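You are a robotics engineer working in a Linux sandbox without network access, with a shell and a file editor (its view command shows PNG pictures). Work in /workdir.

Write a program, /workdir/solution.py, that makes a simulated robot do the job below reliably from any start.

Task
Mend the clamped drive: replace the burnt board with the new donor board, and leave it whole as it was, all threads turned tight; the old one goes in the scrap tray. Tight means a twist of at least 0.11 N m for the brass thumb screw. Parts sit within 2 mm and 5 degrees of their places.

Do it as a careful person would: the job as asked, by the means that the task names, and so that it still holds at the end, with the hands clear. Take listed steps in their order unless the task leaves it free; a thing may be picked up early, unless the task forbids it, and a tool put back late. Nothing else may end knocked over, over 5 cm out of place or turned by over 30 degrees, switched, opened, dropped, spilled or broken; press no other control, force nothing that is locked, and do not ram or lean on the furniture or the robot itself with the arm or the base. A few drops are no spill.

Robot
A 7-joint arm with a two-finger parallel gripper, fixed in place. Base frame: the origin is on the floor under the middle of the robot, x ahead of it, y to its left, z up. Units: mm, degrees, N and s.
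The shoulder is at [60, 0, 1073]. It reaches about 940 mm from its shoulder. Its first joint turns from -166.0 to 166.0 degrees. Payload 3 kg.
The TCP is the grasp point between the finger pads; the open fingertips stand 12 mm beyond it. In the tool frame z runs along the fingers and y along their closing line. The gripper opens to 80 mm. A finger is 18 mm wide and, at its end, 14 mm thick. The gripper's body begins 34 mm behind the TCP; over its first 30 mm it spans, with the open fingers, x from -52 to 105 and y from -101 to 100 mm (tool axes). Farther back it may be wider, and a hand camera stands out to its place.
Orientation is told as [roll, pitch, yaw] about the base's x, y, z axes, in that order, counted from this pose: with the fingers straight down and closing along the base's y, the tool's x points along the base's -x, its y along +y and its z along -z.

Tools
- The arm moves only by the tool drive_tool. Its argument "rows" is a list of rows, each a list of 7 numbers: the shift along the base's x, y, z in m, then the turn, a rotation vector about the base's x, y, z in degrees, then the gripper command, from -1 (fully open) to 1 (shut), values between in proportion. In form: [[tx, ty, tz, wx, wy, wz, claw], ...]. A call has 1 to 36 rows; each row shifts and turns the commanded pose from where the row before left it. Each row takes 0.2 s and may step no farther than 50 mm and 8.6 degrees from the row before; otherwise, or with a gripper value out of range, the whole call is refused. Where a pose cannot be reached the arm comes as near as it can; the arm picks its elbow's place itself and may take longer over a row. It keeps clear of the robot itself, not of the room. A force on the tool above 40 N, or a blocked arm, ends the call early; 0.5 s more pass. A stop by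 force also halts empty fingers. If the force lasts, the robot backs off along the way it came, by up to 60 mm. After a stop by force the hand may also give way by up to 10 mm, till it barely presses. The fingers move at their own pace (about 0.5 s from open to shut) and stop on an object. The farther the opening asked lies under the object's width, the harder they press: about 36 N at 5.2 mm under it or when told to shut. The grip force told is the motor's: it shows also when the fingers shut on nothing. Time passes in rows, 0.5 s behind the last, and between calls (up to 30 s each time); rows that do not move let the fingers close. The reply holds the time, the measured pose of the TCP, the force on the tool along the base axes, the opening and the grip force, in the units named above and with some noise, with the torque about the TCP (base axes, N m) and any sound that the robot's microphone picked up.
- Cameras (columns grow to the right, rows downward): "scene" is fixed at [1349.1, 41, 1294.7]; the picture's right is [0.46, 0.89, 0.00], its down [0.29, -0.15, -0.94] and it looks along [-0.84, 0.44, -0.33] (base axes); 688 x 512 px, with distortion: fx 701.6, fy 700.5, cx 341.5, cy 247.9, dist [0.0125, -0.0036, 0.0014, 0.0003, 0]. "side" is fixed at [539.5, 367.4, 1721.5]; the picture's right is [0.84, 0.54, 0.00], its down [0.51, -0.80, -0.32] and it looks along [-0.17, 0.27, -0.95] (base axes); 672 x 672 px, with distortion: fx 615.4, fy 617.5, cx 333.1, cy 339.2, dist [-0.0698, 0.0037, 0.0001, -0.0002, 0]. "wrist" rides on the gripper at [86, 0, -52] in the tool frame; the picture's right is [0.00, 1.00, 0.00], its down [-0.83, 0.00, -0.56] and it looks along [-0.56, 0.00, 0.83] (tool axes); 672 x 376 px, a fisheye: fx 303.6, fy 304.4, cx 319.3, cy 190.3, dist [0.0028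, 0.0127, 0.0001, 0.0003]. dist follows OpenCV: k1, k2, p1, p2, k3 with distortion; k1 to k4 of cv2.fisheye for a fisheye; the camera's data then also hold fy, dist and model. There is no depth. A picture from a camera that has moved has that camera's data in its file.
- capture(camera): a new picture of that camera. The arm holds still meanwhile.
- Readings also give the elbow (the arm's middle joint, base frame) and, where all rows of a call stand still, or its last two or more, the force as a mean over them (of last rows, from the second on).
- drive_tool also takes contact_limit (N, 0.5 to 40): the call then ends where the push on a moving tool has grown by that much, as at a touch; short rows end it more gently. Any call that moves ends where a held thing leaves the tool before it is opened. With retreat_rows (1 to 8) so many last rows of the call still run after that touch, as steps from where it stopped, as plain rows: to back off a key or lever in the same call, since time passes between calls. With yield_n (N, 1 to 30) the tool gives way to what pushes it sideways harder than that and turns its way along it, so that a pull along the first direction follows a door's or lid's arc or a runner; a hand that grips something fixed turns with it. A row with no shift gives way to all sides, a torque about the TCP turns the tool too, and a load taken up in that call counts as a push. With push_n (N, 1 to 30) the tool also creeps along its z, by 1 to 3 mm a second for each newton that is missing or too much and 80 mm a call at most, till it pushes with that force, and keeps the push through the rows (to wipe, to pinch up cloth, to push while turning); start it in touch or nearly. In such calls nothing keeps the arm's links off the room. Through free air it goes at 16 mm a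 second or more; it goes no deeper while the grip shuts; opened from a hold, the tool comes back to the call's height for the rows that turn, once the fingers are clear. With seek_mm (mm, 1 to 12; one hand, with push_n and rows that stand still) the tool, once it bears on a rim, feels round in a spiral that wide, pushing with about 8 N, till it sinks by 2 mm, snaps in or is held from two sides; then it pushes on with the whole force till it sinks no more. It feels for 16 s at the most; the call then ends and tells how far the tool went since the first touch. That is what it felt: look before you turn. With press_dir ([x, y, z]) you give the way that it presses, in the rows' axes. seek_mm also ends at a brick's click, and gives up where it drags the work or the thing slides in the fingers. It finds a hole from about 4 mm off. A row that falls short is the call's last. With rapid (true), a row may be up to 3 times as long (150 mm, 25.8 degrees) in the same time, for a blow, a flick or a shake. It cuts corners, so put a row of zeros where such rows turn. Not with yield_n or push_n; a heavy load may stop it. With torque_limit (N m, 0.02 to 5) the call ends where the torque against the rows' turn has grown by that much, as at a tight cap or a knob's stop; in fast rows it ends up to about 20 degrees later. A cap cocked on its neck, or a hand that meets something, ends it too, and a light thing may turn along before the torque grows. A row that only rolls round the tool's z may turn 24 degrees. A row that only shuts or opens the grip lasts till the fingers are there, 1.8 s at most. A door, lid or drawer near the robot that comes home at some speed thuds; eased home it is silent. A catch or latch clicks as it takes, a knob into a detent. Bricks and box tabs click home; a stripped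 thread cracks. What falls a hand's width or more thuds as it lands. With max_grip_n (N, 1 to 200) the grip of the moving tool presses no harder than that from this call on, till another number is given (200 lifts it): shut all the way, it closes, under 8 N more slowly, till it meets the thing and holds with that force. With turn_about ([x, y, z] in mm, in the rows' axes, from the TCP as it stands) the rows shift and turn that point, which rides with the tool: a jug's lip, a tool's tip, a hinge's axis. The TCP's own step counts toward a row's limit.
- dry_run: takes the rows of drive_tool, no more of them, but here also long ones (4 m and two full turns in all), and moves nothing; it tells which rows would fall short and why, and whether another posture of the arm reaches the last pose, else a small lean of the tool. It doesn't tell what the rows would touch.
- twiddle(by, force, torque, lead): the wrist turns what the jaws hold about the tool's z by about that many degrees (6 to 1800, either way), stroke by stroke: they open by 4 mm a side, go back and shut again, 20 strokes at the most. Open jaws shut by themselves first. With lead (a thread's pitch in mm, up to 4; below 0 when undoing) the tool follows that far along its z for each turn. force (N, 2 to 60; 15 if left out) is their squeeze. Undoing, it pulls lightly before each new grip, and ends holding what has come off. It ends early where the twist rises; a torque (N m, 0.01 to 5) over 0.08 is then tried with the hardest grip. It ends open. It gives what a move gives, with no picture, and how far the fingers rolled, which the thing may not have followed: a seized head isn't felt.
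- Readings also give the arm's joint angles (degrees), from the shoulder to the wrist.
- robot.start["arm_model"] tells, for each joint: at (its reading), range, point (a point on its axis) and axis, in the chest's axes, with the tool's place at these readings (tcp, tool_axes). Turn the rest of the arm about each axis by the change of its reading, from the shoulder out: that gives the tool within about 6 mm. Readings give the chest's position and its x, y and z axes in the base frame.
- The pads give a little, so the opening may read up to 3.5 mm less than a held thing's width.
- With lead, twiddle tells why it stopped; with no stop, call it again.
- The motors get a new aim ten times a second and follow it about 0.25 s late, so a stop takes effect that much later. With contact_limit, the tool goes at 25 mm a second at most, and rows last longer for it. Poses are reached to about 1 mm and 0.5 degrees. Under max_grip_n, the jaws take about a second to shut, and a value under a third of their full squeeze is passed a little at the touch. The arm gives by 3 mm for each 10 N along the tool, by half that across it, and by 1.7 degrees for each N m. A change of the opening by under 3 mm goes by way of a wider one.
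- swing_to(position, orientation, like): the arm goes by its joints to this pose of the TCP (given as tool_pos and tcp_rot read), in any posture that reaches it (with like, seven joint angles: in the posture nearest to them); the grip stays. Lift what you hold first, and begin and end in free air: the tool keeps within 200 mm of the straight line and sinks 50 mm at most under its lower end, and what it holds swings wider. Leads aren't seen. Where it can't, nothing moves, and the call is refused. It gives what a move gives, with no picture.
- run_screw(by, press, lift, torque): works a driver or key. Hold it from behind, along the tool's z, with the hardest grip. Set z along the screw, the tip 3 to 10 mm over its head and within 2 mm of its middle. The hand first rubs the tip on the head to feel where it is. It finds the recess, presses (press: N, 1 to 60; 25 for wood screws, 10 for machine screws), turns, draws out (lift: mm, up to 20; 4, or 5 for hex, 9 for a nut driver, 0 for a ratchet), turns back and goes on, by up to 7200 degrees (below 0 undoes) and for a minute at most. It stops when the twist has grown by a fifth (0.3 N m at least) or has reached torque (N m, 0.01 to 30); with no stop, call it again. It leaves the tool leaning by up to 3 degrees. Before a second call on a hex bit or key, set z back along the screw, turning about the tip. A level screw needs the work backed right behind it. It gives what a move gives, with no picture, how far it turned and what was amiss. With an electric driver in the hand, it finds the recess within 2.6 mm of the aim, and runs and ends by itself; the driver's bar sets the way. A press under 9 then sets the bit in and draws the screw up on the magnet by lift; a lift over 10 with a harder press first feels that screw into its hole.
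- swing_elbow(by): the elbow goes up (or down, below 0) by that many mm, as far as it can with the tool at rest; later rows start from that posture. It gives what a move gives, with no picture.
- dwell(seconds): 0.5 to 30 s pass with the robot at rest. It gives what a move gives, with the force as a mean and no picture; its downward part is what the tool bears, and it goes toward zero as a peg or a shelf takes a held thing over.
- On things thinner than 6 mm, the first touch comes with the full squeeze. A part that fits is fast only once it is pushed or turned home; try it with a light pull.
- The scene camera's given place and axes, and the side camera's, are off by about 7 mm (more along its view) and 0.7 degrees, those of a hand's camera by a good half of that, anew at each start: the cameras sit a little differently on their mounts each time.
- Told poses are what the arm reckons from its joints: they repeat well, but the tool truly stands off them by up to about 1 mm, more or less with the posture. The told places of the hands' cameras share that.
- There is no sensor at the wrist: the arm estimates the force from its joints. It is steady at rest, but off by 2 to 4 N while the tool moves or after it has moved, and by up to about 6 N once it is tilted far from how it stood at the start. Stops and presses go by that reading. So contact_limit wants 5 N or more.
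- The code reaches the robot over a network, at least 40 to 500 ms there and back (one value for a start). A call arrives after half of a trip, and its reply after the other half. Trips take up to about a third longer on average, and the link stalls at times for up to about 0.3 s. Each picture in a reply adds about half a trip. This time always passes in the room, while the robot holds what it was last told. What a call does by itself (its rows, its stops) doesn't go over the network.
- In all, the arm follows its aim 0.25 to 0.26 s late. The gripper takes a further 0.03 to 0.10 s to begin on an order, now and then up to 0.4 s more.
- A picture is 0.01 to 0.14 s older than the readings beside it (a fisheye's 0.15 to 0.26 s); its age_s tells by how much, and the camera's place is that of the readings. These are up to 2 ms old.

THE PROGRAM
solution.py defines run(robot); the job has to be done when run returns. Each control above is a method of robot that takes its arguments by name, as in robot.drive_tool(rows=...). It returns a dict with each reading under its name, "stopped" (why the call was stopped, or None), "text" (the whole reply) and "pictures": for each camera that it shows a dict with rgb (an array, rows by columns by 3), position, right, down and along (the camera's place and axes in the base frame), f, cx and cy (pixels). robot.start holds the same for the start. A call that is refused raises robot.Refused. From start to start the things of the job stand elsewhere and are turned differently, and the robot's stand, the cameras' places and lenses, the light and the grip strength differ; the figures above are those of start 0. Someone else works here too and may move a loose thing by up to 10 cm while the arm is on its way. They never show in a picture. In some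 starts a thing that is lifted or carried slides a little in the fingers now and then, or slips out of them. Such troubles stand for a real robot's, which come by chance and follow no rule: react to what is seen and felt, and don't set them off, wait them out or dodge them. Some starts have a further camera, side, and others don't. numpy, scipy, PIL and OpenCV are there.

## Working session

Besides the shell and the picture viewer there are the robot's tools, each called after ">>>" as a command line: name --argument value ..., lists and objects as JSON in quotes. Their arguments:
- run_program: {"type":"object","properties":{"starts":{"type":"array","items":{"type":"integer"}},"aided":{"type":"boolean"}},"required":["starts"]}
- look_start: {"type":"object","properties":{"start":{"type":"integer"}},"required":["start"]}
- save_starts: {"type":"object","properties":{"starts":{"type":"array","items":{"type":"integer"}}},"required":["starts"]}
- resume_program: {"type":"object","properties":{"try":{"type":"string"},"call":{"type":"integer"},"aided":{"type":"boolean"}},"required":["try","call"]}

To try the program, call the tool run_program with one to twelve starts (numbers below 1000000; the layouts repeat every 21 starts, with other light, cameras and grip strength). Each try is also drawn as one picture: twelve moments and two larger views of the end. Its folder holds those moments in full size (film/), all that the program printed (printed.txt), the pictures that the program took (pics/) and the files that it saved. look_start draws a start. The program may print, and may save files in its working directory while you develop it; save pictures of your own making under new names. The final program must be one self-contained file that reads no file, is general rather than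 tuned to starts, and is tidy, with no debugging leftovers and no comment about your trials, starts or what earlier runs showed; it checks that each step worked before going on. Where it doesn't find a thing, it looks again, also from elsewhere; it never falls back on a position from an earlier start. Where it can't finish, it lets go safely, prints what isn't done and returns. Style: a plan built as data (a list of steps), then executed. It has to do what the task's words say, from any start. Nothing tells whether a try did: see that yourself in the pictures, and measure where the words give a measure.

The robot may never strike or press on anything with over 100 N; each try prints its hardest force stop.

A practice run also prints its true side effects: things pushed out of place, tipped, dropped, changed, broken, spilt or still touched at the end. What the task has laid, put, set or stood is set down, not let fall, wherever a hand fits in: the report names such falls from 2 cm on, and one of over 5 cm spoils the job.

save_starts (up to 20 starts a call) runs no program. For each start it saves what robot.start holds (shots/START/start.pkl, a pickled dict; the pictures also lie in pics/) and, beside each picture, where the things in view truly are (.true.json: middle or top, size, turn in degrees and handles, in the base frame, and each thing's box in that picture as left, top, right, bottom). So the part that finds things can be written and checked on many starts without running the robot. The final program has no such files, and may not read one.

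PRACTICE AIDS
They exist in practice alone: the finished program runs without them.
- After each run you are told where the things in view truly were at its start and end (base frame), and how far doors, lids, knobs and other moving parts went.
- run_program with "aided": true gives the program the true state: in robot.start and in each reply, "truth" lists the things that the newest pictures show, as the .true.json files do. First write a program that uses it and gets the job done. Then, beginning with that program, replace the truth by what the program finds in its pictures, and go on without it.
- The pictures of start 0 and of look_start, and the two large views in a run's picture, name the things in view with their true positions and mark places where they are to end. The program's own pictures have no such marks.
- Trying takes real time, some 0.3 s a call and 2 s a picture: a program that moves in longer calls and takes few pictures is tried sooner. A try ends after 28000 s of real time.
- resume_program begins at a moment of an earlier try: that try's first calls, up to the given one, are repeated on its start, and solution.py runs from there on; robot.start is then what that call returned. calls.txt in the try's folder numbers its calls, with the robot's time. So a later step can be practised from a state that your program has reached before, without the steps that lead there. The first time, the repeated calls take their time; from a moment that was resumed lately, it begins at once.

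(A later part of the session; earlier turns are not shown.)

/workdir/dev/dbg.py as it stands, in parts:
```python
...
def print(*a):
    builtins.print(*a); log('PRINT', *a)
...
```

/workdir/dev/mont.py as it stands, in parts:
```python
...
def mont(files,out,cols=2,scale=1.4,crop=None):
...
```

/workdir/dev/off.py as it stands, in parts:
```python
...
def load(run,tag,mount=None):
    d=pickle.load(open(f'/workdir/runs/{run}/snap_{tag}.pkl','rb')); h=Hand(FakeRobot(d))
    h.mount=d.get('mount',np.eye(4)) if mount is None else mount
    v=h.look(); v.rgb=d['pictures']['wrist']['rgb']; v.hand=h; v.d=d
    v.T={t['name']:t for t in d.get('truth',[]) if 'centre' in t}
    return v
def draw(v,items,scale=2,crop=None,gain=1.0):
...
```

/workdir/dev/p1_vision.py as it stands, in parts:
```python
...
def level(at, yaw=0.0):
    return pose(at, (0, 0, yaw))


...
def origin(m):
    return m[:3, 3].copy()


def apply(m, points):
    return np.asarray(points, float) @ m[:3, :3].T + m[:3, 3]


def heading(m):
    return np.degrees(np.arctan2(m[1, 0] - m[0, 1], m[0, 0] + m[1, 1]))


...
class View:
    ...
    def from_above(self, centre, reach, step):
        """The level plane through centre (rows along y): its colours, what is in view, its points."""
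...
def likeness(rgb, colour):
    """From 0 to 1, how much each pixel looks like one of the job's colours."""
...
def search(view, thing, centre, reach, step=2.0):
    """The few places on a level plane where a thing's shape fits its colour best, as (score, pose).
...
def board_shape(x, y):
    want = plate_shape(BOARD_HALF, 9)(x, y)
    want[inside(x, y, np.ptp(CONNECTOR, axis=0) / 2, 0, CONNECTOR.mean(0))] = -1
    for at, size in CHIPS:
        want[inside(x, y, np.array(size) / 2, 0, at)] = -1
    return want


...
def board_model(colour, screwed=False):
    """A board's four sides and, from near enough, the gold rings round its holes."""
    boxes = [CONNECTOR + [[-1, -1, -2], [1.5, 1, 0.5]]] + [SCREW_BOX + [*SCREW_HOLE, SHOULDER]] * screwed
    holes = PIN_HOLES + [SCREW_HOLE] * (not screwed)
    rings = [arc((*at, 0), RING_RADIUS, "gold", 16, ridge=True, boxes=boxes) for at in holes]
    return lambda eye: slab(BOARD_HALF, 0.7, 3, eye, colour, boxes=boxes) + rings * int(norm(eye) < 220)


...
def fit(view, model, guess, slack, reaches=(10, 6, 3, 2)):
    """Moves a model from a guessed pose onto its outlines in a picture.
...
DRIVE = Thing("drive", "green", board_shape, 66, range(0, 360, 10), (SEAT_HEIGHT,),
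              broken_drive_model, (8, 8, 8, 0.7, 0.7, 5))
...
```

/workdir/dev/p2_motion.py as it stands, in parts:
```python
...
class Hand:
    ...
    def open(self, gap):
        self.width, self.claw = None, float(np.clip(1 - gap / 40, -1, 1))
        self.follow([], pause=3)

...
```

```bash
cd /workdir/dev; cat p2_motion.py
```

```text
# ---------------------------------------------------------------- the hand

FINGERTIP = 12.2        # how far the fingertips reach beyond the TCP
WRIST_RANGE = (-195, 105)


class Trouble(Exception):
    """Something went wrong that a new try at the step may mend."""


class Hand:
    """The arm with its gripper and camera.

    The hand's frame lies at the TCP, with z up the fingers, y along their closing line, and x the
    way that the camera looks.
    """

    def __init__(self, robot):
        self.robot, self.reading = robot, robot.start
        self.mount = np.eye(4)    # the camera's true pose in its told frame
        self.claw = -1.0
        self.width = None         # of what it holds

    @property
    def pose(self):
        turn = Rotation.from_euler("xyz", self.reading["tcp_rot"], degrees=True)
        return pose(self.reading["tool_pos"], turn.as_rotvec(degrees=True))

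    @property
    def gap(self):
        return self.reading["finger_gap"]

    def call(self, control, **args):
        """Runs a control and tells why it stopped, if it did."""
        self.reading = getattr(self.robot, control)(**args)
        stopped = self.reading["stopped"] or ""
        if self.width and ("left the tool" in stopped or self.gap < self.width - 6):
            self.width = None
            raise Trouble("it slipped out of the fingers")
        return stopped

    def follow(self, path, pause=1, **limits):
        """Goes through the poses, one in each row; tells whether one of the limits ended the move."""
        rows = [[*(origin(b) - origin(a)) / 1000, *turn_between(a, b)] for a, b in zip([self.pose] + path, path)]
        rows = [[*map(float, row), self.claw] for row in rows + [[0] * 6] * pause]
        for first in range(0, len(rows), 36):
            stopped = self.call("drive_tool", rows=rows[first:first + 36], **limits)
            if "as much as was asked" in stopped:
                return True
            if stopped:
                raise Trouble(f"the arm {stopped}")
        return False

    def move(self, goal, pace=35.0, **limits):
        """Goes straight to a pose, turning the way round that the wrist allows."""
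        now = self.pose
        spin = wrap(heading(goal) - heading(now))
        wrist = self.reading["joint angles"][6] - spin
        if abs(spin) > 90 and not WRIST_RANGE[0] < wrist < WRIST_RANGE[1]:
            spin -= 360 * np.sign(spin)
        lean, shift = turn_between(level((0, 0, 0), spin) @ now, goal), origin(goal) - origin(now)
        count = int(max(norm(shift) / pace, (abs(spin) + norm(lean)) / min(8.0, pace))) + 1
        path = [pose(turn=lean * part) @ level((0, 0, 0), spin * part) @ now for part in np.arange(1, count + 1) / count]
        for number, step in enumerate(path, 1):
            step[:3, 3] = origin(now) + shift * number / count
        return self.follow(path, **limits)

    def travel(self, goal, height):
        """Goes to a pose: up to this height first, if it is below, then across, then down."""
        if self.pose[2, 3] < height - 2:
            self.move(up(height - self.pose[2, 3]) @ self.pose)
        if goal[2, 3] < height - 2:
            self.move(up(height - goal[2, 3]) @ goal)
        self.move(goal)

    def feel(self, goal):
        """Creeps toward a pose; tells whether something stopped it, twice at the same place."""
        met = None
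        for _ in range(6):
            if not self.move(goal, pace=2.0, contact_limit=6):
                return False
            if met is not None and norm(origin(self.pose) - met) < 0.8:
                break
            met = origin(self.pose)
        return True

    def open(self, gap):
        self.width, self.claw = None, float(np.clip(1 - gap / 40, -1, 1))
        self.follow([], pause=3)

    def grip(self, width, force):
        """Shuts the fingers on a thing of about this width."""
        self.claw = 1.0
        self.follow([], pause=7, max_grip_n=force)
        found = self.gap
        if not width - 4 < found < width + 2:
            self.open(max(found, width) + 8)
            raise Trouble(f"the fingers shut to {found:.0f} mm on a thing of {width:.0f} mm")
        self.width = found

    def twiddle(self, by, **how):
        """Turns a screw, clockwise if by is above 0; tells why it stopped and how far it went."""
        self.width = None
        stopped = self.call("twiddle", by=by, lead=float(np.sign(by)) * PITCH, **how)
        self.claw = 1 - self.gap / 40
        if "still held" in stopped:
            self.width, self.claw = self.gap, 1.0
        return stopped, self.reading.get("fingers rolled", 0.0)

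    def look(self):
        blocks = []
        for side in (-1, 1):
            for inner, outer, half, low, high in ((0.3, 15, 10, -12.5, 12), (6, 34, 12, 9, 50)):
                near, far = sorted([side * (self.gap / 2 + inner), side * (self.gap / 2 + outer)])
                blocks.append((self.pose, np.array([[-half, near, low], [half, far, high]])))
        return View(self.robot.capture(camera="wrist")["pictures"]["wrist"], self.mount, blocks)


# ---------------------------------------------------------------- the job

BOARD_WIDTH, BOARD_SQUEEZE, BOARD_BITE = 2 * BOARD_HALF[0], 25, 4.6
SCREW_WIDTH, SCREW_BITE, FULL_SQUEEZE = 2 * HEAD_RADIUS, 10.2, 200
TIGHT = 0.11            # N m
OVERVIEW = 240.0        # how high the hand stands over a thing to see all round it

# How a held thing may have slid and swung between the pads.
SLIDES = [pose((x, 0, z), (0, swing, 0)) for swing in (0, -9, 9) for z in (0, -3.5) for x in (0, -3.5, 3.5, -7, 7)]


def lookout(at, height, yaw):
    """The hand's pose, so high over a thing, that has the thing in the middle of the picture."""
    return level(origin(at) + [0, 0, height], yaw) @ pose((min(0.0, 54 - 0.62 * height), 0, 0))


def nearest_yaw(yaw, wanted, period):
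    return yaw + period * round((wanted - yaw) / period)


class Job:
    """What is known of the work place, and the actions and checks that the plan is made of."""

    def __init__(self, robot):
        self.robot, self.hand = robot, Hand(robot)
        self.where = {}           # each thing's pose when it was last seen, by name
        self.mat = USUAL_BENCH
        self.yaw = 0.0            # the hand's heading for work at the drive
        self.held = None          # the thing last gripped
        self.hold = None          # its pose in the hand's frame

    @property
    def seat(self):
        return self.where[DRIVE.name]

    @property
    def holding(self):
        return self.held if self.hand.width else None

    def screw_seat(self, raised=0.0):
        return level(apply(self.seat, (*SCREW_HOLE, SHOULDER + raised)), self.yaw)

    # ------------------------------------------------------------ seeing

    def look(self):
        """A new picture. It also tells anew how the held thing sits between the fingers."""
        view = self.hand.look()
        if self.holding:
            screw = self.holding is SCREW
            model, slack = (screw_model, (3, 1, 3, 1, 6, 0)) if screw else (self.held.model, (3, 3, 3, 4, 2, 2))
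            found = best_fit(view, model, (self.hand.pose @ slide @ self.hold for slide in SLIDES), slack)
            view.hold_seen = found.quality > GOOD
            if view.hold_seen:
                self.hold = inv(self.hand.pose) @ found.pose
            view.blocks.append((self.hand.pose @ self.hold, SCREW_BOX if screw else BOARD_BOX))
        return view

    def guesses(self, thing, view):
        """Where a thing may be: first where it was, then wherever the picture has its colour."""
        if thing.name in self.where:
            yield self.where[thing.name]
        x, y, _ = apply(self.hand.pose, (50, 0, 0))
        for height in thing.heights:
            for _, guess in search(view, thing, (x, y, self.mat + height), 330):
                yield guess
                if thing.shape is board_shape:
                    yield guess @ level((0, 0, 0), 180)

    def sees(self, thing, view):
        found = best_fit(view, thing.model, self.guesses(thing, view), thing.slack)
        if found.quality > GOOD:
            self.where[thing.name] = found.pose
        return found.quality > GOOD

    def find(self, thing, view=None):
        """Finds a thing in the picture given, else from above its last place, else from all round."""
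        if view and self.sees(thing, view):
            return self.where[thing.name]
        last = self.where.get(thing.name)
        spots = [] if last is None else [lookout(last, 70, self.yaw), lookout(last, 140, self.yaw)]
        spots += [lookout(level(origin(self.seat), self.yaw) @ pose((ahead, aside, 0)), OVERVIEW, self.yaw + turn)
                  for ahead, aside, turn in ((0, 50, 0), (-100, 0, 0), (-50, 200, 0), (-50, -120, 0), (0, 50, 50))]
        for spot in spots:
            self.travel(spot)
            if self.sees(thing, self.look()):
                return self.where[thing.name]
        raise Trouble(f"the {thing.name} is not to be seen")

    def mark_drive(self, view):
        """The drive's pose as this very picture tells it, so that the arm's own errors cancel."""
        found = fit(view, drive_model, self.seat, (1, 1, 0, 0, 0, 0.1), (4, 2))
        return found.pose if found.quality > GOOD - 0.2 else self.seat

    # ------------------------------------------------------------ moving

    def travel(self, goal):
        """Takes the hand to a pose, over everything on the mat; what it holds goes no higher than it must."""
        height = self.mat + 80
        if self.holding:
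            box = SCREW_BOX * [0.2, 0.2, 1] if self.holding is SCREW else BOARD_BOX
            corners = np.array(np.meshgrid(*box.T)).reshape(3, -1).T
            lowest = min(apply(at @ self.hold, corners)[:, 2].min() - at[2, 3] for at in (goal, self.hand.pose))
            height = self.seat[2, 3] + PIN_TOP + 4.5 - min(lowest, -FINGERTIP)
        if apart(goal, self.hand.pose) < 6 and abs(wrap(heading(goal) - heading(self.hand.pose))) < 10:
            self.hand.move(goal)
        else:
            self.hand.travel(goal, height)

    def approach(self, thing, heights, facing):
        """Comes down over a thing, looking again at each height till it is seen to stay in place."""
        at = self.where[thing.name] if thing.name in self.where else self.find(thing)
        heights = list(heights)
        for _ in range(8):
            self.travel(lookout(at, heights[0], facing(at)))
            before, at = at, self.find(thing, self.look())
            if norm(origin(at) - origin(before)) < 4 and self.hand.pose[2, 3] < at[2, 3] + heights[0] + 10:
                heights.pop(0)
            if not heights:
                return at
        raise Trouble(f"the {thing.name} doesn't keep its place")

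    def take(self, thing, at, width, squeeze):
        self.hand.grip(width, squeeze)
        self.held, self.hold = thing, inv(self.hand.pose) @ at
        self.hand.move(up(8) @ self.hand.pose, pace=2.5)

    def bring(self, base, target_on, heights):
        """Carries the held thing to the pose target_on(pose of base), and lowers it till it bears.

        It looks again at each of the heights over that pose. Tells how far above it the thing stays.
        """
        at = self.where[base.name] if base.name in self.where else self.find(base)
        heights = list(heights)
        for _ in range(8):
            self.travel(up(heights[0]) @ target_on(at) @ inv(self.hold))
            view = self.look()
            at = self.mark_drive(view) if base is DRIVE else self.find(base, view)
            target = target_on(at)
            if view.hold_seen and norm(origin(up(heights[0]) @ target) - origin(self.hand.pose @ self.hold)) < 2.5:
                if len(heights) == 1:
                    self.hand.move(up(heights[0] - 1) @ target @ inv(self.hold), pace=2)
                    self.hand.feel(up(-4) @ target @ inv(self.hold))
                    return (self.hand.pose @ self.hold)[2, 3] - target[2, 3]
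                heights.pop(0)
        raise Trouble(f"the {self.held.name} can't be lined up with the {base.name}")

    def back_off(self, trouble):
        self.hand.move(up(8) @ self.hand.pose, pace=4)
        raise Trouble(trouble)

    def ready(self, gap=None):
        """Lifts the empty hand clear of everything and opens it."""
        if self.hand.pose[2, 3] < self.mat + 73:
            self.hand.move(up(self.mat + 80 - self.hand.pose[2, 3]) @ self.hand.pose)
        if gap:
            self.hand.open(gap)

    def release(self, gap):
        self.where[self.held.name] = self.hand.pose @ self.hold
        self.hand.open(gap)
        self.hand.move(self.hand.pose @ up(25), pace=8)

    # ------------------------------------------------------------ finding the drive

    def leads(self):
        """Places where a green board may lie: in the first pictures, then in a sweep round the robot."""
        def seen_in(pictures):
            found = [hit for picture in pictures.values()
                     for hit in search(View(picture), DRIVE, (0, 0, self.mat + SEAT_HEIGHT), 950, step=4)]
            return [at for _, at in sorted(found, key=lambda hit: -hit[0]) if 300 < norm(at[:2, 3]) < 980][:3]

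        yield from seen_in(self.robot.start["pictures"])
        x, y, z = self.robot.start["tool_pos"]
        for turn in (0, -35, -70, 35):
            bearing = np.degrees(np.arctan2(y, x)) + turn
            self.hand.move(level((0, 0, z), bearing) @ pose((np.hypot(x, y), 0, 0)))
            yield from seen_in(self.robot.capture(camera="wrist")["pictures"])

    def find_drive(self):
        for lead in self.leads():
            bearing = np.degrees(np.arctan2(lead[1, 3], lead[0, 3]))
            self.hand.travel(lookout(lead, OVERVIEW, bearing), lead[2, 3] + OVERVIEW)
            if self.sees(DRIVE, self.look()):
                self.mat = self.seat[2, 3] - SEAT_HEIGHT
                self.yaw = nearest_yaw(heading(self.seat) + 90, bearing + 20, 180)
                return
        raise Trouble("no drive with a green board is to be seen")

    def measure_drive(self):
        """Calibrates the hand's camera on the drive from several sides, and feels the drive's height."""
        sightings = []
        for height, turn in ((OVERVIEW, 0), (80, -65), (80, 65), (90, 0), (45, 0)):
            self.travel(lookout(self.seat, height, self.yaw + turn))
            view = self.look()
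            if self.sees(DRIVE, view):
                sightings.append((view, self.seat))
                self.hand.mount, self.where[DRIVE.name], miss = calibrate(sightings, DRIVE.model)
                self.mat = self.seat[2, 3] - SEAT_HEIGHT
        if len(sightings) < 4 or miss > 0.8:
            raise Trouble("the pictures of the drive don't agree")
        self.yaw = nearest_yaw(heading(self.seat) + 90, self.yaw, 180)
        astride = level(origin(self.seat), self.yaw) @ up(FINGERTIP + DRIVE_TOP)
        self.hand.open(BOARD_WIDTH + 12)
        self.hand.move(up(20) @ astride)
        if not self.hand.feel(up(-18) @ astride):
            raise Trouble("the fingers don't meet the drive")
        height = self.hand.pose[2, 3] - FINGERTIP - DRIVE_TOP
        self.hand.move(up(40) @ self.hand.pose)
        self.hand.mount, self.where[DRIVE.name], _ = calibrate(sightings, DRIVE.model, height)
        self.mat = height - SEAT_HEIGHT
        self.where[BURNT.name], self.where[SCREW.name] = self.seat, self.screw_seat()
        overview = sightings[0][0]
        overview.camera = overview.told @ self.hand.mount
        for thing in (REST, TRAY, DONOR):
            self.sees(thing, overview)

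    # ------------------------------------------------------------ the boards

    def across(self, board):
        """The hand's heading that shuts the fingers across a board's width."""
        return nearest_yaw(heading(board) + 90, self.yaw, 180)

    def take_board(self, board):
        self.ready(BOARD_WIDTH + 12)
        at = self.approach(board, (90, 50), self.across)
        grasp = at @ level((0, 0, FINGERTIP - BOARD_BITE), self.across(at) - heading(at))
        self.hand.move(grasp @ up(14))
        if self.hand.feel(grasp) and (inv(grasp) @ self.hand.pose)[2, 3] > BOARD_BITE - 0.6:
            self.back_off(f"the fingers can't get down beside the {board.name}")
        self.take(board, at, BOARD_WIDTH, BOARD_SQUEEZE)

    def scrap_board(self):
        def on_floor(tray):
            yaw = nearest_yaw(heading(tray), self.yaw + heading(self.hold), 180)
            return level(origin(tray) - [0, 0, TRAY_DEPTH - BOARD_THICK], yaw)

        if not self.holding:
            self.take_board(BURNT)
        if self.bring(TRAY, on_floor, (38,)) > 8:
            self.back_off("the burnt board doesn't go down into the tray")
        self.release(BOARD_WIDTH + 5)

    def board_is_scrapped(self):
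        self.ready()
        self.travel(lookout(self.where[BURNT.name], 90, self.yaw))
        view = self.look()
        board, tray = self.find(BURNT, view), self.find(TRAY, view)
        corners = apply(inv(tray) @ board, [(x, y, 0) for x in BOARD_BOX[:, 0] for y in BOARD_BOX[:, 1]])
        return np.all(abs(corners[:, :2]) < TRAY_HALF + 1) and corners[:, 2].mean() < -4

    def seat_donor(self):
        if not self.holding:
            self.take_board(DONOR)
        if self.bring(DRIVE, lambda seat: seat, (14, 7.5)) > 2.2:
            self.back_off("the donor board doesn't go down over its pins")
        self.release(BOARD_WIDTH + 10)

    def donor_is_seated(self):
        self.ready()
        self.travel(lookout(self.seat, 55, self.yaw))
        view = self.look()
        off = inv(self.mark_drive(view)) @ self.find(DONOR, view)
        return norm(origin(off)) < 1.4 and abs(heading(off)) < 2 and tilt(off) < 1.5

    # ------------------------------------------------------------ the screw

    def screw_height(self):
        """How far the screw stands out of its seat in the drive; None if it isn't in that hole."""
        self.ready(SCREW_WIDTH + 16)
        self.travel(lookout(self.screw_seat(), 22, self.yaw))
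        view = self.look()
        seat = self.mark_drive(view) @ inv(self.seat) @ self.screw_seat()
        found = fit(view, standing_screw_model, up(1.5) @ seat, (0.1, 0.3, 3, 0, 0, 0))
        return found.pose[2, 3] - seat[2, 3] if found.quality > GOOD else None

    def twiddle(self, raised, by, **how):
        """Turns the screw in the drive till twiddling stops by itself, centring the hand in between."""
        for _ in range(6):
            grasp = self.screw_seat(raised + FINGERTIP - SCREW_BITE)
            self.hand.move(level(origin(grasp), heading(self.hand.pose)), pace=5)
            stopped, rolled = self.hand.twiddle(by, **how)
            if stopped:
                return
            raised = np.clip(raised - PITCH * rolled / 360, 0, THREAD_DEPTH)
        raise Trouble("the screw turns and turns")

    def undo_screw(self, raised):
        self.twiddle(raised, -720, force=40)
        if not self.hand.width:
            raise Trouble("the screw doesn't come off")
        self.hand.grip(SCREW_WIDTH, FULL_SQUEEZE)
        self.held, self.hold = SCREW, up(SCREW_BITE - FINGERTIP)

    def take_screw(self):
        self.ready(SCREW_WIDTH + 16)
        at = level(origin(self.approach(SCREW, (50, 22), lambda _: self.yaw)), self.yaw)
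        self.hand.move(at @ up(12))
        self.hand.move(at @ up(FINGERTIP - SCREW_BITE), pace=4)
        self.take(SCREW, at, SCREW_WIDTH, FULL_SQUEEZE)

    def park_screw(self):
        if not self.holding:
            raised = self.screw_height()
            self.take_screw() if raised is None else self.undo_screw(raised)
        if self.bring(REST, lambda rest: level(apply(rest, (0, 0, REST_BOSS + SHOULDER)), self.yaw), (24, 9)) > 2.5:
            self.back_off("the screw's tip misses the hole of its rest")
        self.release(SCREW_WIDTH + 16)

    def screw_is_parked(self):
        self.ready()
        self.travel(lookout(self.where[REST.name], 70, self.yaw))
        return apart(self.find(SCREW, self.look()), self.where[REST.name]) < 3

    def start_screw(self):
        """Sets the held screw into its thread and gives it its first part turn, about its own axis."""
        def in_mouth(seat):
            return level(apply(seat, (*SCREW_HOLE, SHOULDER + THREAD_DEPTH)), self.yaw)

        if self.bring(DRIVE, in_mouth, (12, 6)) > 1.2:
            self.back_off("the screw's tip misses its thread")
        axis = level(origin(self.hand.pose @ self.hold))
        self.hand.follow([axis @ level((0, 0, -0.8), -turn) @ inv(axis) @ self.hand.pose for turn in range(0, 121, 6)])
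        if not self.hand.move(up(4) @ self.hand.pose, pace=0.7, contact_limit=5):
            self.back_off("the screw's thread hasn't caught")
        self.hand.open(SCREW_WIDTH + 12)

    def refit_screw(self):
        raised = None if self.holding else self.screw_height()
        if raised is None:
            if not self.holding:
                self.take_screw()
            self.start_screw()
            raised = THREAD_DEPTH
        self.twiddle(raised, 720, force=20, torque=0.15)

    def screw_is_home(self):
        raised = self.screw_height()
        return raised is not None and raised < 0.8

    def tighten_screw(self):
        grasp = self.screw_seat(FINGERTIP - SCREW_BITE) @ level((0, 0, 0), 50)
        self.hand.move(up(15) @ grasp)
        self.hand.move(grasp, pace=4)
        self.hand.grip(SCREW_WIDTH, FULL_SQUEEZE)
        self.hand.move(self.hand.pose @ level((0, 0, 0), -100), pace=2)
        self.hand.open(SCREW_WIDTH + 16)

    # ------------------------------------------------------------ ending

    def withdraw(self):
        """Sets down whatever is still held, and takes the hand up and away from the work."""
        if self.holding:
            self.hand.feel(up(self.mat - self.hand.pose[2, 3]) @ self.hand.pose)
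            self.hand.open(self.hand.gap + 6)
        if DRIVE.name in self.where:
            self.ready()
            self.travel(lookout(self.seat, OVERVIEW, self.yaw))


# ---------------------------------------------------------------- the plan

# A step without a check of its own checks its work as it goes. Each is tried till its check holds.
Step = namedtuple("Step", "aim action check tries")
PLAN = [
    Step("find the drive", Job.find_drive, None, 2),
    Step("measure the drive's place", Job.measure_drive, None, 3),
    Step("undo the thumb screw and stand it in its rest", Job.park_screw, Job.screw_is_parked, 6),
    Step("lay the burnt board in the scrap tray", Job.scrap_board, Job.board_is_scrapped, 6),
    Step("seat the donor board on the drive", Job.seat_donor, Job.donor_is_seated, 7),
    Step("turn the thumb screw in", Job.refit_screw, Job.screw_is_home, 7),
    Step("tighten the thumb screw", Job.tighten_screw, Job.screw_is_home, 3),
]


def carry_out(job, step):
    for _ in range(step.tries):
        try:
            step.action(job)
            if step.check is None or step.check(job):
                return True
            print(f"Trying to {step.aim}: the check fails.")
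        except (Trouble, job.robot.Refused) as trouble:
            print(f"Trying to {step.aim}: {trouble}.")
    return False


def run(robot):
    job = Job(robot)
    left = list(PLAN)
    while left and carry_out(job, left[0]):
        left.pop(0)
    try:
        job.withdraw()
    except (Trouble, robot.Refused) as trouble:
        print(f"Trying to take the hand away: {trouble}.")
    print("Not done: " + "; ".join(step.aim for step in left) + "." if left else "The drive is mended.")
```

```bash
cd /workdir/dev; cat dbg.py; cat off.py; cat mont.py; cat e8.py; ls /workdir/runs | tail -30
```

```text
# ================================================================ development logging
import builtins, pickle, time, traceback, sys
_f = open('log.txt', 'w')
def log(*a):
    builtins.print(*a, file=_f); _f.flush()
def print(*a):
    builtins.print(*a); log('PRINT', *a)
np.set_printoptions(precision=2, suppress=True, linewidth=200)
_T = {}; _n = [0, 0]
_N = {'thumb screw': 'brass thumb screw', 'drive': None}
_DZ = {'burnt board': -2.9, 'donor board': -2.9, 'thumb screw': 12, 'screw rest': -1, 'scrap tray': 10}
def _upd(l):
    for t in l.get('truth', []) or []:
        if 'centre' in t and t['name'] in ('burnt board', 'donor board', 'brass thumb screw', 'screw rest', 'scrap tray', 'board rest'):
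            _T[t['name']] = t
def _tr(name):
    t = _T.get(_N.get(name, name))
    return '' if not t else 'true %s y%.0f t%.0f' % (t['centre'], t['yaw'], t['tilt'])
def _ps(name, m):
    return '%s y%.1f t%.1f' % (apply(m, (0, 0, -_DZ.get(name, 0))), heading(m), tilt(m))
def _who():
    return '<'.join(f.name for f in traceback.extract_stack()[::-1] if not f.name.startswith(('_', '<')) and f.name not in ('follow', 'run', 'carry_out', 'call') and 'solution' in f.filename)[:60]
_call = Hand.call
def _c(self, control, **args):
    _n[0] += 1
    try:
        return _call(self, control, **args)
    finally:
        l = self.reading; _upd(l)
        log('%3d' % _n[0], control[:5], _who(), 't%.0f' % l['clock'], l['tool_pos'], l['tcp_rot'], 'g', l['finger_gap'], 'F', l['force'], 'Mz', l['moment'][2], (l['stopped'] or '')[:70], l.get('fingers rolled', ''))
Hand.call = _c
_look = Hand.look
def _l(self):
    cap = self.robot.capture; got = {}
    class R:
        def capture(s, **k):
            got.update(cap(**k)); return got
    r = self.robot; self.robot = R()
    try: v = _look(self)
    finally: self.robot = r
    _n[0] += 1; _n[1] += 1; _upd(got)
    pickle.dump({**self.reading, **got, 'mount': self.mount}, open('snap_%03d.pkl' % _n[0], 'wb'))
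    log('%3d' % _n[0], 'LOOK', _who())
    return v
Hand.look = _l
_jl = Job.look
def _j(self):
    v = _jl(self)
    if self.holding: log('      HOLD', self.held.name, getattr(v, 'hold_seen', None), origin(self.hold), Rotation.from_matrix(self.hold[:3, :3]).as_euler('ZYX', degrees=True), 'at', _ps(self.held.name, self.hand.pose @ self.hold), _tr(self.held.name))
    return v
Job.look = _j
_bf = best_fit; _q = [0]
def best_fit(*a):
    r = _bf(*a); _q[0] = r.quality; return r
_sees = Job.sees
def _s(self, thing, view):
    t0 = time.process_time(); r = _sees(self, thing, view)
    log('      SEES', thing.name, r, 'q%.2f' % _q[0], _ps(thing.name, self.where[thing.name]) if r else '', _tr(thing.name), '%.1fs' % (time.process_time() - t0))
    return r
Job.sees = _s
def _wrap(name, show):
    f = getattr(Job, name)
    def _w(self, *a, **k):
        r = f(self, *a, **k); log('      ' + name.upper(), show(self, r)); return r
    setattr(Job, name, _w)
_wrap('mark_drive', lambda s, r: origin(r) - origin(s.seat))
_wrap('bring', lambda s, r: '%.2f %s' % (r, _tr(s.held.name)))
_wrap('screw_height', lambda s, r: '%s %s' % (r, _tr('thumb screw')))
_co = carry_out
def carry_out(job, step):
    log('=====', step.aim); r = _co(job, step)
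    if step.aim.startswith('measure'): log('      MOUNT', origin(job.hand.mount), turn_between(np.eye(4), job.hand.mount), 'seat', _ps('', job.seat))
    return r
import pickle,glob,os,sys,time
exec(open('/workdir/dev/p1_vision.py').read()); exec(open('/workdir/dev/p2_motion.py').read())
from mont import mont
np.set_printoptions(precision=2,suppress=True,linewidth=160)
class FakeRobot:
    def __init__(s,d): s.start=d
    def capture(s,camera): return s.start
def load(run,tag,mount=None):
    d=pickle.load(open(f'/workdir/runs/{run}/snap_{tag}.pkl','rb')); h=Hand(FakeRobot(d))
    h.mount=d.get('mount',np.eye(4)) if mount is None else mount
    v=h.look(); v.rgb=d['pictures']['wrist']['rgb']; v.hand=h; v.d=d
    v.T={t['name']:t for t in d.get('truth',[]) if 'centre' in t}
    return v
def draw(v,items,scale=2,crop=None,gain=1.0):
    im=cv2.resize(np.clip(v.layers['rgb'][:,:,::-1]*gain,0,255).astype(np.uint8),None,fx=scale,fy=scale,interpolation=cv2.INTER_CUBIC); allp=[]
    for model,at in items:
        for m in gather(v,model,at,3):
            if not len(m.points): continue
            px=v.project(apply(at,m.points)); e=misses(v,m,at); allp.append(px)
            for p,ee,w in zip(px,e,m.weights):
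                cv2.circle(im,tuple(np.round((p+0.5)*scale-0.5).astype(int)),1,(255,255,255) if abs(ee)<1.3 and w>0.15 else (255,0,255),-1)
    if crop is not None:
        c=((np.concatenate(allp).min(0)+np.concatenate(allp).max(0))/2*scale).astype(int); h=np.array(crop)*scale//2
        im=cv2.copyMakeBorder(im,h[1],h[1],h[0],h[0],0)[c[1]:c[1]+2*h[1],c[0]:c[0]+2*h[0]]
    return im
RUNS=sorted(os.path.basename(r) for r in glob.glob('/workdir/runs/01[01]_*'))
import sys,pickle,cv2,numpy as np
def load(f):
    if f.endswith('.pkl'):
        d=pickle.load(open(f,'rb')); return list(d['pictures'].values())[0]['rgb'][:,:,::-1].copy()
    return cv2.imread(f)
def mont(files,out,cols=2,scale=1.4,crop=None):
    ims=[]
    for f in files:
        im=load(f) if isinstance(f,str) else f
        if crop: im=im[crop[1]:crop[3],crop[0]:crop[2]]
        im=cv2.resize(im,None,fx=scale,fy=scale,interpolation=cv2.INTER_CUBIC)
        if isinstance(f,str): cv2.putText(im,f.split('/')[-1],(5,16),0,0.5,(0,255,255),1)
        ims.append(im)
    h=max(i.shape[0] for i in ims);w=max(i.shape[1] for i in ims)
    rows=(len(ims)+cols-1)//cols
    W=np.zeros((rows*h,cols*w,3),np.uint8)
    for k,i in enumerate(ims): W[k//cols*h:k//cols*h+i.shape[0],k%cols*w:k%cols*w+i.shape[1]]=i
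    cv2.imwrite(out,W)
if __name__=='__main__':
    mont(sys.argv[4:],sys.argv[1],int(sys.argv[2]),float(sys.argv[3]))


def explore(job):
    job.find_drive(); job.measure_drive()
    log('SEAT', origin(job.seat), heading(job.seat))
    S = job.screw_seat()
    for height, turn in ((45, -110), (45, -55), (45, 0), (45, 55), (45, 110), (45, 160), (45, 55), (45, -55), (90, -110), (90, 0), (90, 110)):
        job.travel(lookout(job.seat, height, job.yaw + turn)); job.look(); log('VIEW', _n[0], height, turn)
    job.hand.open(34)
    for turn in (90, 0, -90):
        for side in (-1.5, 1.5):
            job.travel(S @ level((0, 0, 2), turn) @ pose((0, side, 0))); job.hand.grip(SCREW_WIDTH, 200); log('GRIP', turn, side, origin(job.hand.pose), job.hand.reading['force']); job.hand.open(30)
    job.hand.open(34); job.ready()
def run(robot):
    explore(Job(robot))
002_start0
003_start0
004_start0
005_start0
006_start0
007_start0
008_start0
009_start0
010_start1
010_start2
010_start3
010_start4
010_start5
010_start9
011_start10
011_start11
011_start12
011_start13
011_start14
011_start6
011_start7
011_start8
012_start1
013_start1
013_start2
014_start10
014_start13
014_start2
014_start3
014_start6
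```

```bash
cd /workdir/runs; head -60 014_start2/log.txt | cut -c1-200; for s in 3 6 10 13; do grep -m3 SEES 014_start$s/log.txt; done; cd ../dev; python -c "
from mont import mont
import glob
mont(['/workdir/runs/014_start2/snap_003.pkl','/workdir/runs/014_start2/snap_005.pkl','/workdir/runs/014_start3/snap_003.pkl','/workdir/runs/014_start6/snap_003.pkl'],'/workdir/pics/m.png',2,1.3)"
```

```text
  1 drive move<travel<find_drive<explore t2 [-0.9, 413.0, 1025.9] [0.1, 0.0, -0.1] g 79.9 F [-0.5, 0.7, -0.2] Mz -0.09  
  2 drive move<travel<find_drive<explore t6 [442.4, 508.2, 1025.3] [0.1, 0.2, 48.9] g 79.9 F [-0.1, -0.4, 1.6] Mz 0.06  
  3 LOOK look<find_drive<explore
      SEES drive False q0.15   0.4s
  4 drive move<travel<find_drive<explore t8 [385.9, 512.5, 1026.5] [-0.2, 0.0, 53.3] g 79.9 F [-0.3, -0.5, 0.1] Mz -0.02  
  5 LOOK look<find_drive<explore
      SEES drive False q0.23   0.3s
  6 drive move<travel<find_drive<explore t10 [437.9, 488.4, 1025.4] [0.0, -0.1, 48.0] g 79.9 F [-0.9, -1.9, 2.0] Mz -0.09  
  7 LOOK look<find_drive<explore
      SEES drive False q0.08   0.4s
  8 drive move<leads<find_drive<explore t14 [-1.9, 413.5, 1013.1] [0.2, -0.2, 90.0] g 79.9 F [-0.4, -0.9, 0.6] Mz -0.14  
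  9 drive move<travel<find_drive<explore t16 [-1.7, 413.9, 1025.5] [0.2, -0.3, 89.9] g 79.9 F [0.1, 0.1, 0.1] Mz 0.0  
 10 drive move<travel<find_drive<explore t18 [-214.6, 485.0, 1025.7] [-0.4, 0.2, 113.8] g 79.9 F [1.0, -0.6, 0.0] Mz -0.14  
 11 LOOK look<find_drive<explore
      SEES drive False q0.08   0.3s
 12 drive move<travel<find_drive<explore t24 [442.2, 480.9, 1026.0] [0.3, 0.2, 48.1] g 79.9 F [-0.6, -0.5, 0.0] Mz -0.17  
 13 LOOK look<find_drive<explore
      SEES drive False q0.08   0.3s
 14 drive move<travel<find_drive<explore t30 [-219.0, 571.0, 1025.4] [-0.2, -0.2, 110.7] g 79.9 F [0.6, -0.2, 0.0] Mz -0.2  
 15 LOOK look<find_drive<explore
      SEES drive False q0.03   0.3s
 16 drive move<leads<find_drive<explore t34 [236.3, 338.5, 1014.1] [0.1, -0.1, 55.4] g 79.9 F [-2.5, 1.0, 0.5] Mz -0.01  
 17 drive move<travel<find_drive<explore t36 [235.8, 338.4, 1025.5] [0.1, -0.1, 55.4] g 79.9 F [0.0, -0.5, 0.9] Mz -0.23  
 18 drive move<travel<find_drive<explore t39 [429.7, 488.9, 1024.6] [0.0, 0.4, 48.4] g 79.9 F [-1.0, -1.2, 0.1] Mz -0.09  
 19 LOOK look<find_drive<explore
      SEES drive False q0.13   0.3s
 20 drive move<travel<find_drive<explore t42 [148.6, 501.2, 1026.3] [0.0, -0.3, 73.4] g 79.9 F [-0.2, -0.7, 0.7] Mz 0.03  
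 21 LOOK look<find_drive<explore
      SEES drive False q0.12   0.3s
 22 drive move<travel<find_drive<explore t46 [115.6, 281.4, 1025.4] [0.2, 0.1, 67.7] g 79.9 F [-0.3, -0.1, 0.1] Mz -0.01  
 23 LOOK look<find_drive<explore
      SEES drive False q0.07   0.3s
 24 drive move<leads<find_drive<explore t49 [388.6, 141.4, 1012.7] [-0.2, 0.0, 20.3] g 79.9 F [-1.0, 0.2, 1.1] Mz -0.12  
 25 drive move<travel<find_drive<explore t51 [388.6, 141.6, 1026.1] [-0.2, 0.0, 20.3] g 79.9 F [-0.7, -0.6, 0.6] Mz 0.05  
 26 drive move<travel<find_drive<explore t54 [427.9, 523.1, 1026.0] [0.0, 0.0, 50.5] g 79.9 F [-1.0, -0.2, 0.3] Mz 0.01  
 27 LOOK look<find_drive<explore
      SEES drive False q0.08   0.3s
 28 drive move<travel<find_drive<explore t58 [143.5, 301.1, 1025.9] [-0.1, -0.1, 64.7] g 79.9 F [-1.0, -0.2, 2.0] Mz -0.05  
 29 LOOK look<find_drive<explore
      SEES drive True q0.74 [496.81 584.11 793.79] y0.5 t0.6  0.3s
 30 drive move<travel<travel<measure_drive<explore t62 [497.3, 489.7, 1033.9] [0.2, 0.1, 90.5] g 79.9 F [-0.3, -1.9, 0.3] Mz 0.02  
 31 LOOK look<measure_drive<explore
      SEES drive True q0.95 [494.27 576.56 799.66] y-0.3 t0.5  0.0s
 32 drive move<travel<travel<measure_drive<explore t65 [493.9, 576.5, 879.7] [-0.1, -0.2, 25.2] g 79.9 F [-0.7, -0.9, -0.4] Mz -0.03  
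 33 LOOK look<measure_drive<explore
      SEES drive True q1.00 [485.55 582.91 799.05] y-0.2 t0.4  0.2s
 34 drive move<travel<travel<measure_drive<explore t70 [493.9, 584.1, 874.4] [0.0, 0.3, 155.7] g 79.9 F [-1.0, -0.1, 1.3] Mz -0.05  
 35 LOOK look<measure_drive<explore
      SEES drive True q1.00 [494.3  585.5  794.15] y-0.3 t0.1  0.0s
 36 drive move<travel<travel<measure_drive<explore t74 [493.8, 584.4, 884.7] [0.2, -0.1, 90.5] g 79.9 F [-1.0, 0.5, 0.7] Mz -0.08  
 37 LOOK look<measure_drive<explore
      SEES drive True q1.00 [494.17 585.47 794.07] y-0.1 t0.0  0.0s
 38 drive move<travel<measure_drive<explore t76 [493.7, 585.8, 838.9] [0.1, -0.1, 90.6] g 79.9 F [-0.3, -0.5, 2.3] Mz -0.04  
 39 LOOK look<measure_drive<explore
      SEES drive True q0.99 [494.38 585.2  794.26] y-0.1 t0.1  0.0s
 40 drive open<measure_drive<explore t78 [494.0, 585.5, 838.9] [-0.3, 0.1, 90.6] g 61.9 F [1.0, -0.1, 1.0] Mz -0.09  
 41 drive move<measure_drive<explore t79 [493.7, 586.0, 819.3] [0.1, -0.1, 90.1] g 61.9 F [-0.5, 0.4, 0.9] Mz -0.08  
 42 drive move<feel<measure_drive<explore t83 [494.7, 585.4, 794.4] [0.2, -0.1, 90.1] g 61.9 F [-0.4, -1.1, 2.7] Mz 0.02 stopped in row 15: the force on the tool changed by as much as was ask 
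 43 drive move<feel<measure_drive<explore t84 [494.8, 585.4, 794.4] [0.2, -0.1, 90.1] g 61.9 F [-0.2, -0.7, 1.5] Mz -0.11 stopped in row 3: the force on the tool changed by as much as was aske 
 44 drive move<measure_drive<explore t86 [494.2, 585.6, 834.5] [0.1, -0.1, 90.1] g 61.9 F [-0.4, -0.4, 0.6] Mz 0.09  
      SEES drive True q0.95 [447.59 683.24 787.08] y-0.4 t0.3  0.2s
      SEES drive True q0.94 [447.78 685.07 788.07] y-0.5 t0.3  0.0s
      SEES drive True q1.00 [446.05 681.52 786.48] y-0.2 t0.4  0.0s
      SEES drive True q0.95 [442.19 639.44 788.81] y-0.4 t0.2  0.2s
      SEES drive True q0.94 [440.83 637.87 788.92] y-0.3 t0.2  0.0s
      SEES drive True q1.00 [446.14 638.78 788.39] y-0.1 t0.2  0.0s
      SEES drive True q1.00 [439.03 630.96 788.41] y-0.4 t0.2  0.3s
      SEES drive True q1.00 [442.86 629.32 788.57] y-0.5 t0.5  0.0s
      SEES drive True q1.00 [437.69 634.84 789.28] y-0.4 t0.3  0.0s
      SEES drive True q0.91 [392.44 688.17 787.53] y0.0 t0.3  0.2s
      SEES drive True q0.92 [390.39 686.04 787.61] y-0.1 t0.3  0.0s
      SEES drive True q1.00 [394.98 688.51 786.66] y-0.1 t0.3  0.0sTraceback (most recent call last):
  File "<string>", line 4, in <module>
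    mont(['/workdir/runs/014_start2/snap_003.pkl','/workdir/runs/014_start2/snap_005.pkl','/workdir/runs/014_start3/snap_003.pkl','/workdir/runs/014_start6/snap_003.pkl'],'/workdir/pics/m.png',2,1.3)
    ~~~~^^^^^^^^^^^^^^^^^^^^^^^^^^^^^^^^^^^^^^^^^^^^^^^^^^^^^^^^^^^^^^^^^^^^^^^^^^^^^^^^^^^^^^^^^^^^^^^^^^^^^^^^^^^^^^^^^^^^^^^^^^^^^^^^^^^^^^^^^^^^^^^^^^^^^^^^^^^^^^^^^^^^^^^^^^^^^^^^^^^^^^^^^^^^^^^
  File "/workdir/dev/mont.py", line 9, in mont
    im=load(f) if isinstance(f,str) else f
       ~~~~^^^
  File "/workdir/dev/mont.py", line 4, in load
    d=pickle.load(open(f,'rb')); return list(d['pictures'].values())[0]['rgb'][:,:,::-1].copy()
                  ~~~~^^^^^^^^
FileNotFoundError: [Errno 2] No such file or directory: '/workdir/runs/014_start3/snap_003.pkl'
```

View /workdir/pics/m.png

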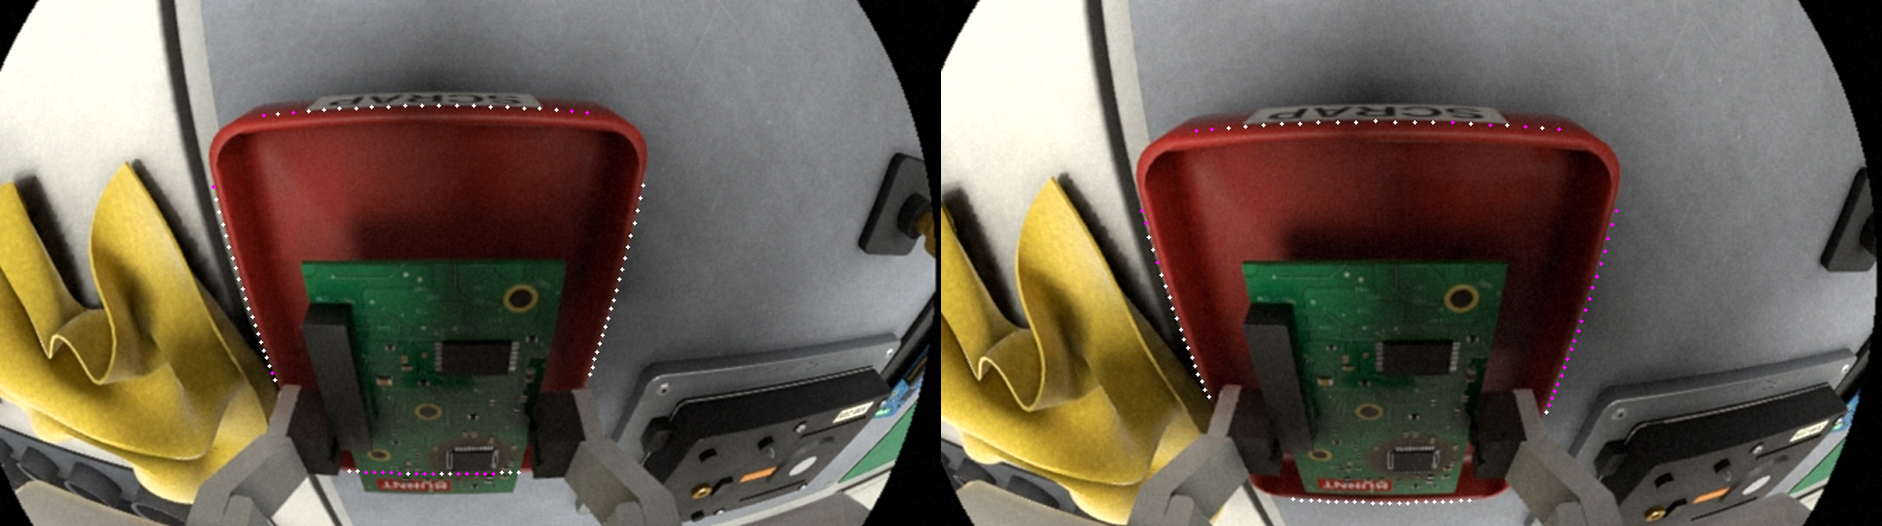

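```bash
cd /workdir/dev; cat > t13.py <<'E'
exec(open('off.py').read())
ims=[]
for tag in ('003','005','007','029'):
    v=load('014_start2',tag); 
    x,y,_=apply(v.hand.pose,(50,0,0))
    hits=search(v,DRIVE,(x,y,750+35.6),330)
    print(tag,[(round(float(s),2),origin(a),round(heading(a))) for s,a in hits])
    for s,a in hits[:1]:
        for g in (a,a@level((0,0,0),180)):
            f=fit(v,DRIVE.model,g,DRIVE.slack); print('   ',round(f.quality,2),origin(f.pose),round(heading(f.pose),1))
            f=fit(v,board_model('green',True),g,DRIVE.slack); print('   b',round(f.quality,2),origin(f.pose),round(heading(f.pose),1))
    ims.append(draw(v,[(DRIVE.model,hits[0][1])],1.4))
mont(ims,'/workdir/pics/m.png',2,1)
E
python t13.py
```

```text
003 [(0.35, array([501.27, 551.88, 785.6 ]), 40), (0.22, array([507.27, 617.88, 785.6 ]), 100), (0.17, array([189.27, 585.88, 785.6 ]), 10)]
    0.05 [502.63 549.6  785.02] 39.3
   b 0.08 [506.23 552.25 784.43] 40.3
    0.01 [502.03 548.9  788.14] -137.8
   b 0.0 [497.8  551.59 784.2 ] -140.1
005 [(0.35, array([485.78, 582.59, 785.6 ]), -170), (0.3, array([187.78, 564.59, 785.6 ]), 10), (0.16, array([185.78, 688.59, 785.6 ]), 10)]
    0.05 [492.36 587.34 774.71] -172.0
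   b 0.49 [487.58 578.57 799.76] -178.1
    0.14 [485.18 577.63 800.56] 7.1
   b 1.0 [488.44 578.16 800.34] 0.1
007 [(0.35, array([501.36, 553.56, 785.6 ]), 40), (0.26, array([189.36, 587.56, 785.6 ]), 10), (0.2, array([507.36, 619.56, 785.6 ]), 100)]
    0.05 [503.56 552.33 783.11] 38.9
   b 0.04 [503.75 552.39 785.42] 37.5
    0.01 [503.08 547.76 786.1 ] -138.4
   b 0.0 [501.5  550.5  783.82] -141.4
029 [(0.31, array([494.87, 596.3 , 785.6 ]), -170), (0.22, array([172.87, 598.3 , 785.6 ]), 10), (0.17, array([144.87, 364.3 , 785.6 ]), -80)]
    0.26 [497.25 596.08 784.59] -162.5
   b 0.42 [497.97 595.64 785.86] -165.8
    0.74 [496.81 584.11 793.79] 0.5
   b 0.0 [502.6  592.14 789.04] 2.3
```

View /workdir/pics/m.png

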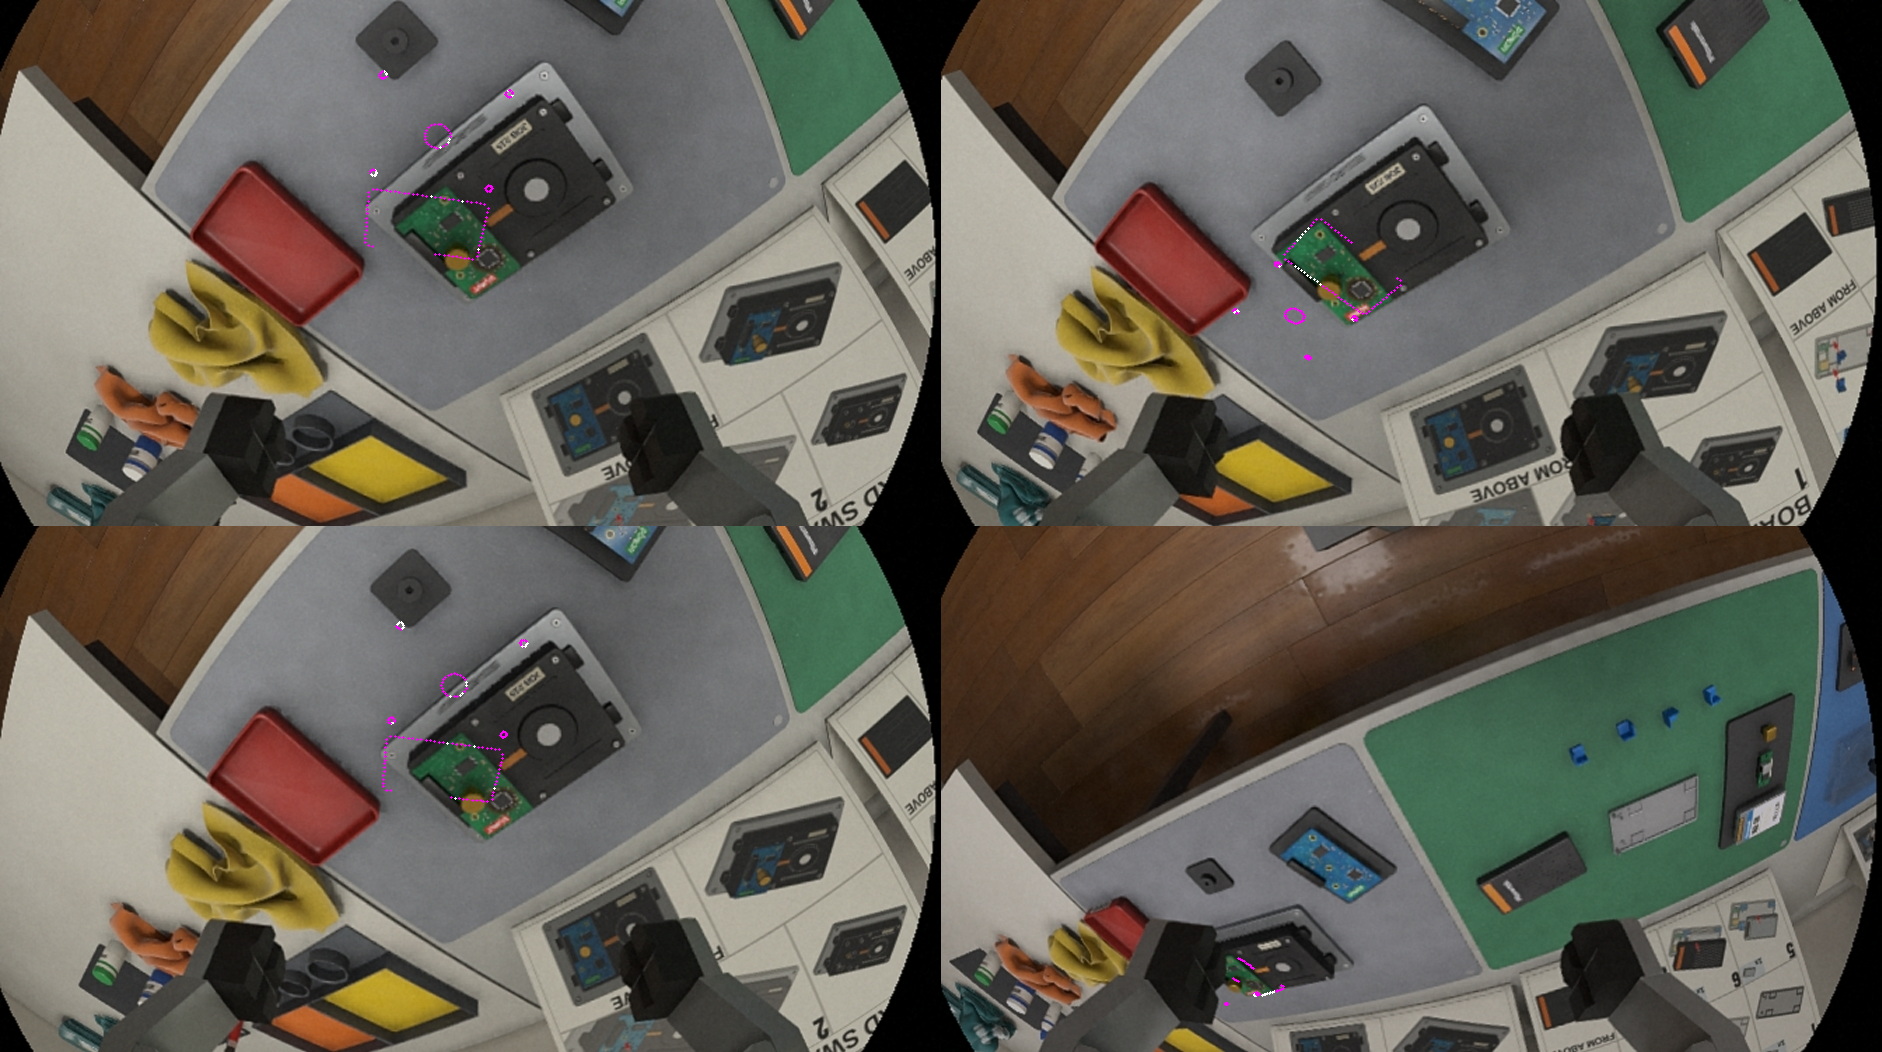

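```bash
cd /workdir/dev; cat > t13.py <<'E'
exec(open('off.py').read())
ims=[]
for run,tag in (('014_start2','003'),('014_start2','005'),('014_start2','029'),('014_start3','002'),('014_start6','002'),('014_start10','002')):
    fs=sorted(glob.glob(f'/workdir/runs/{run}/snap_*.pkl'))
    if not os.path.exists(f'/workdir/runs/{run}/snap_{tag}.pkl'): tag=fs[0][-7:-4]
    v=load(run,tag); c=np.array(v.T['burnt board']['centre']); c[2]=785.6
    rgb,seen,pts=v.from_above(c,80,0.5)
    ims.append(np.clip(rgb[:,:,::-1],0,255).astype(np.uint8)); L=(np.where(seen,likeness(rgb,'green'),0.4)*255).astype(np.uint8); L=np.dstack([L]*3)
    w=board_shape(pts[...,0]-c[0],pts[...,1]-c[1]); L[w<0,2]=200
    ims.append(L)
mont(ims,'/workdir/pics/m.png',4,1.2)
E
python t13.py
```

```text
(no output)
```

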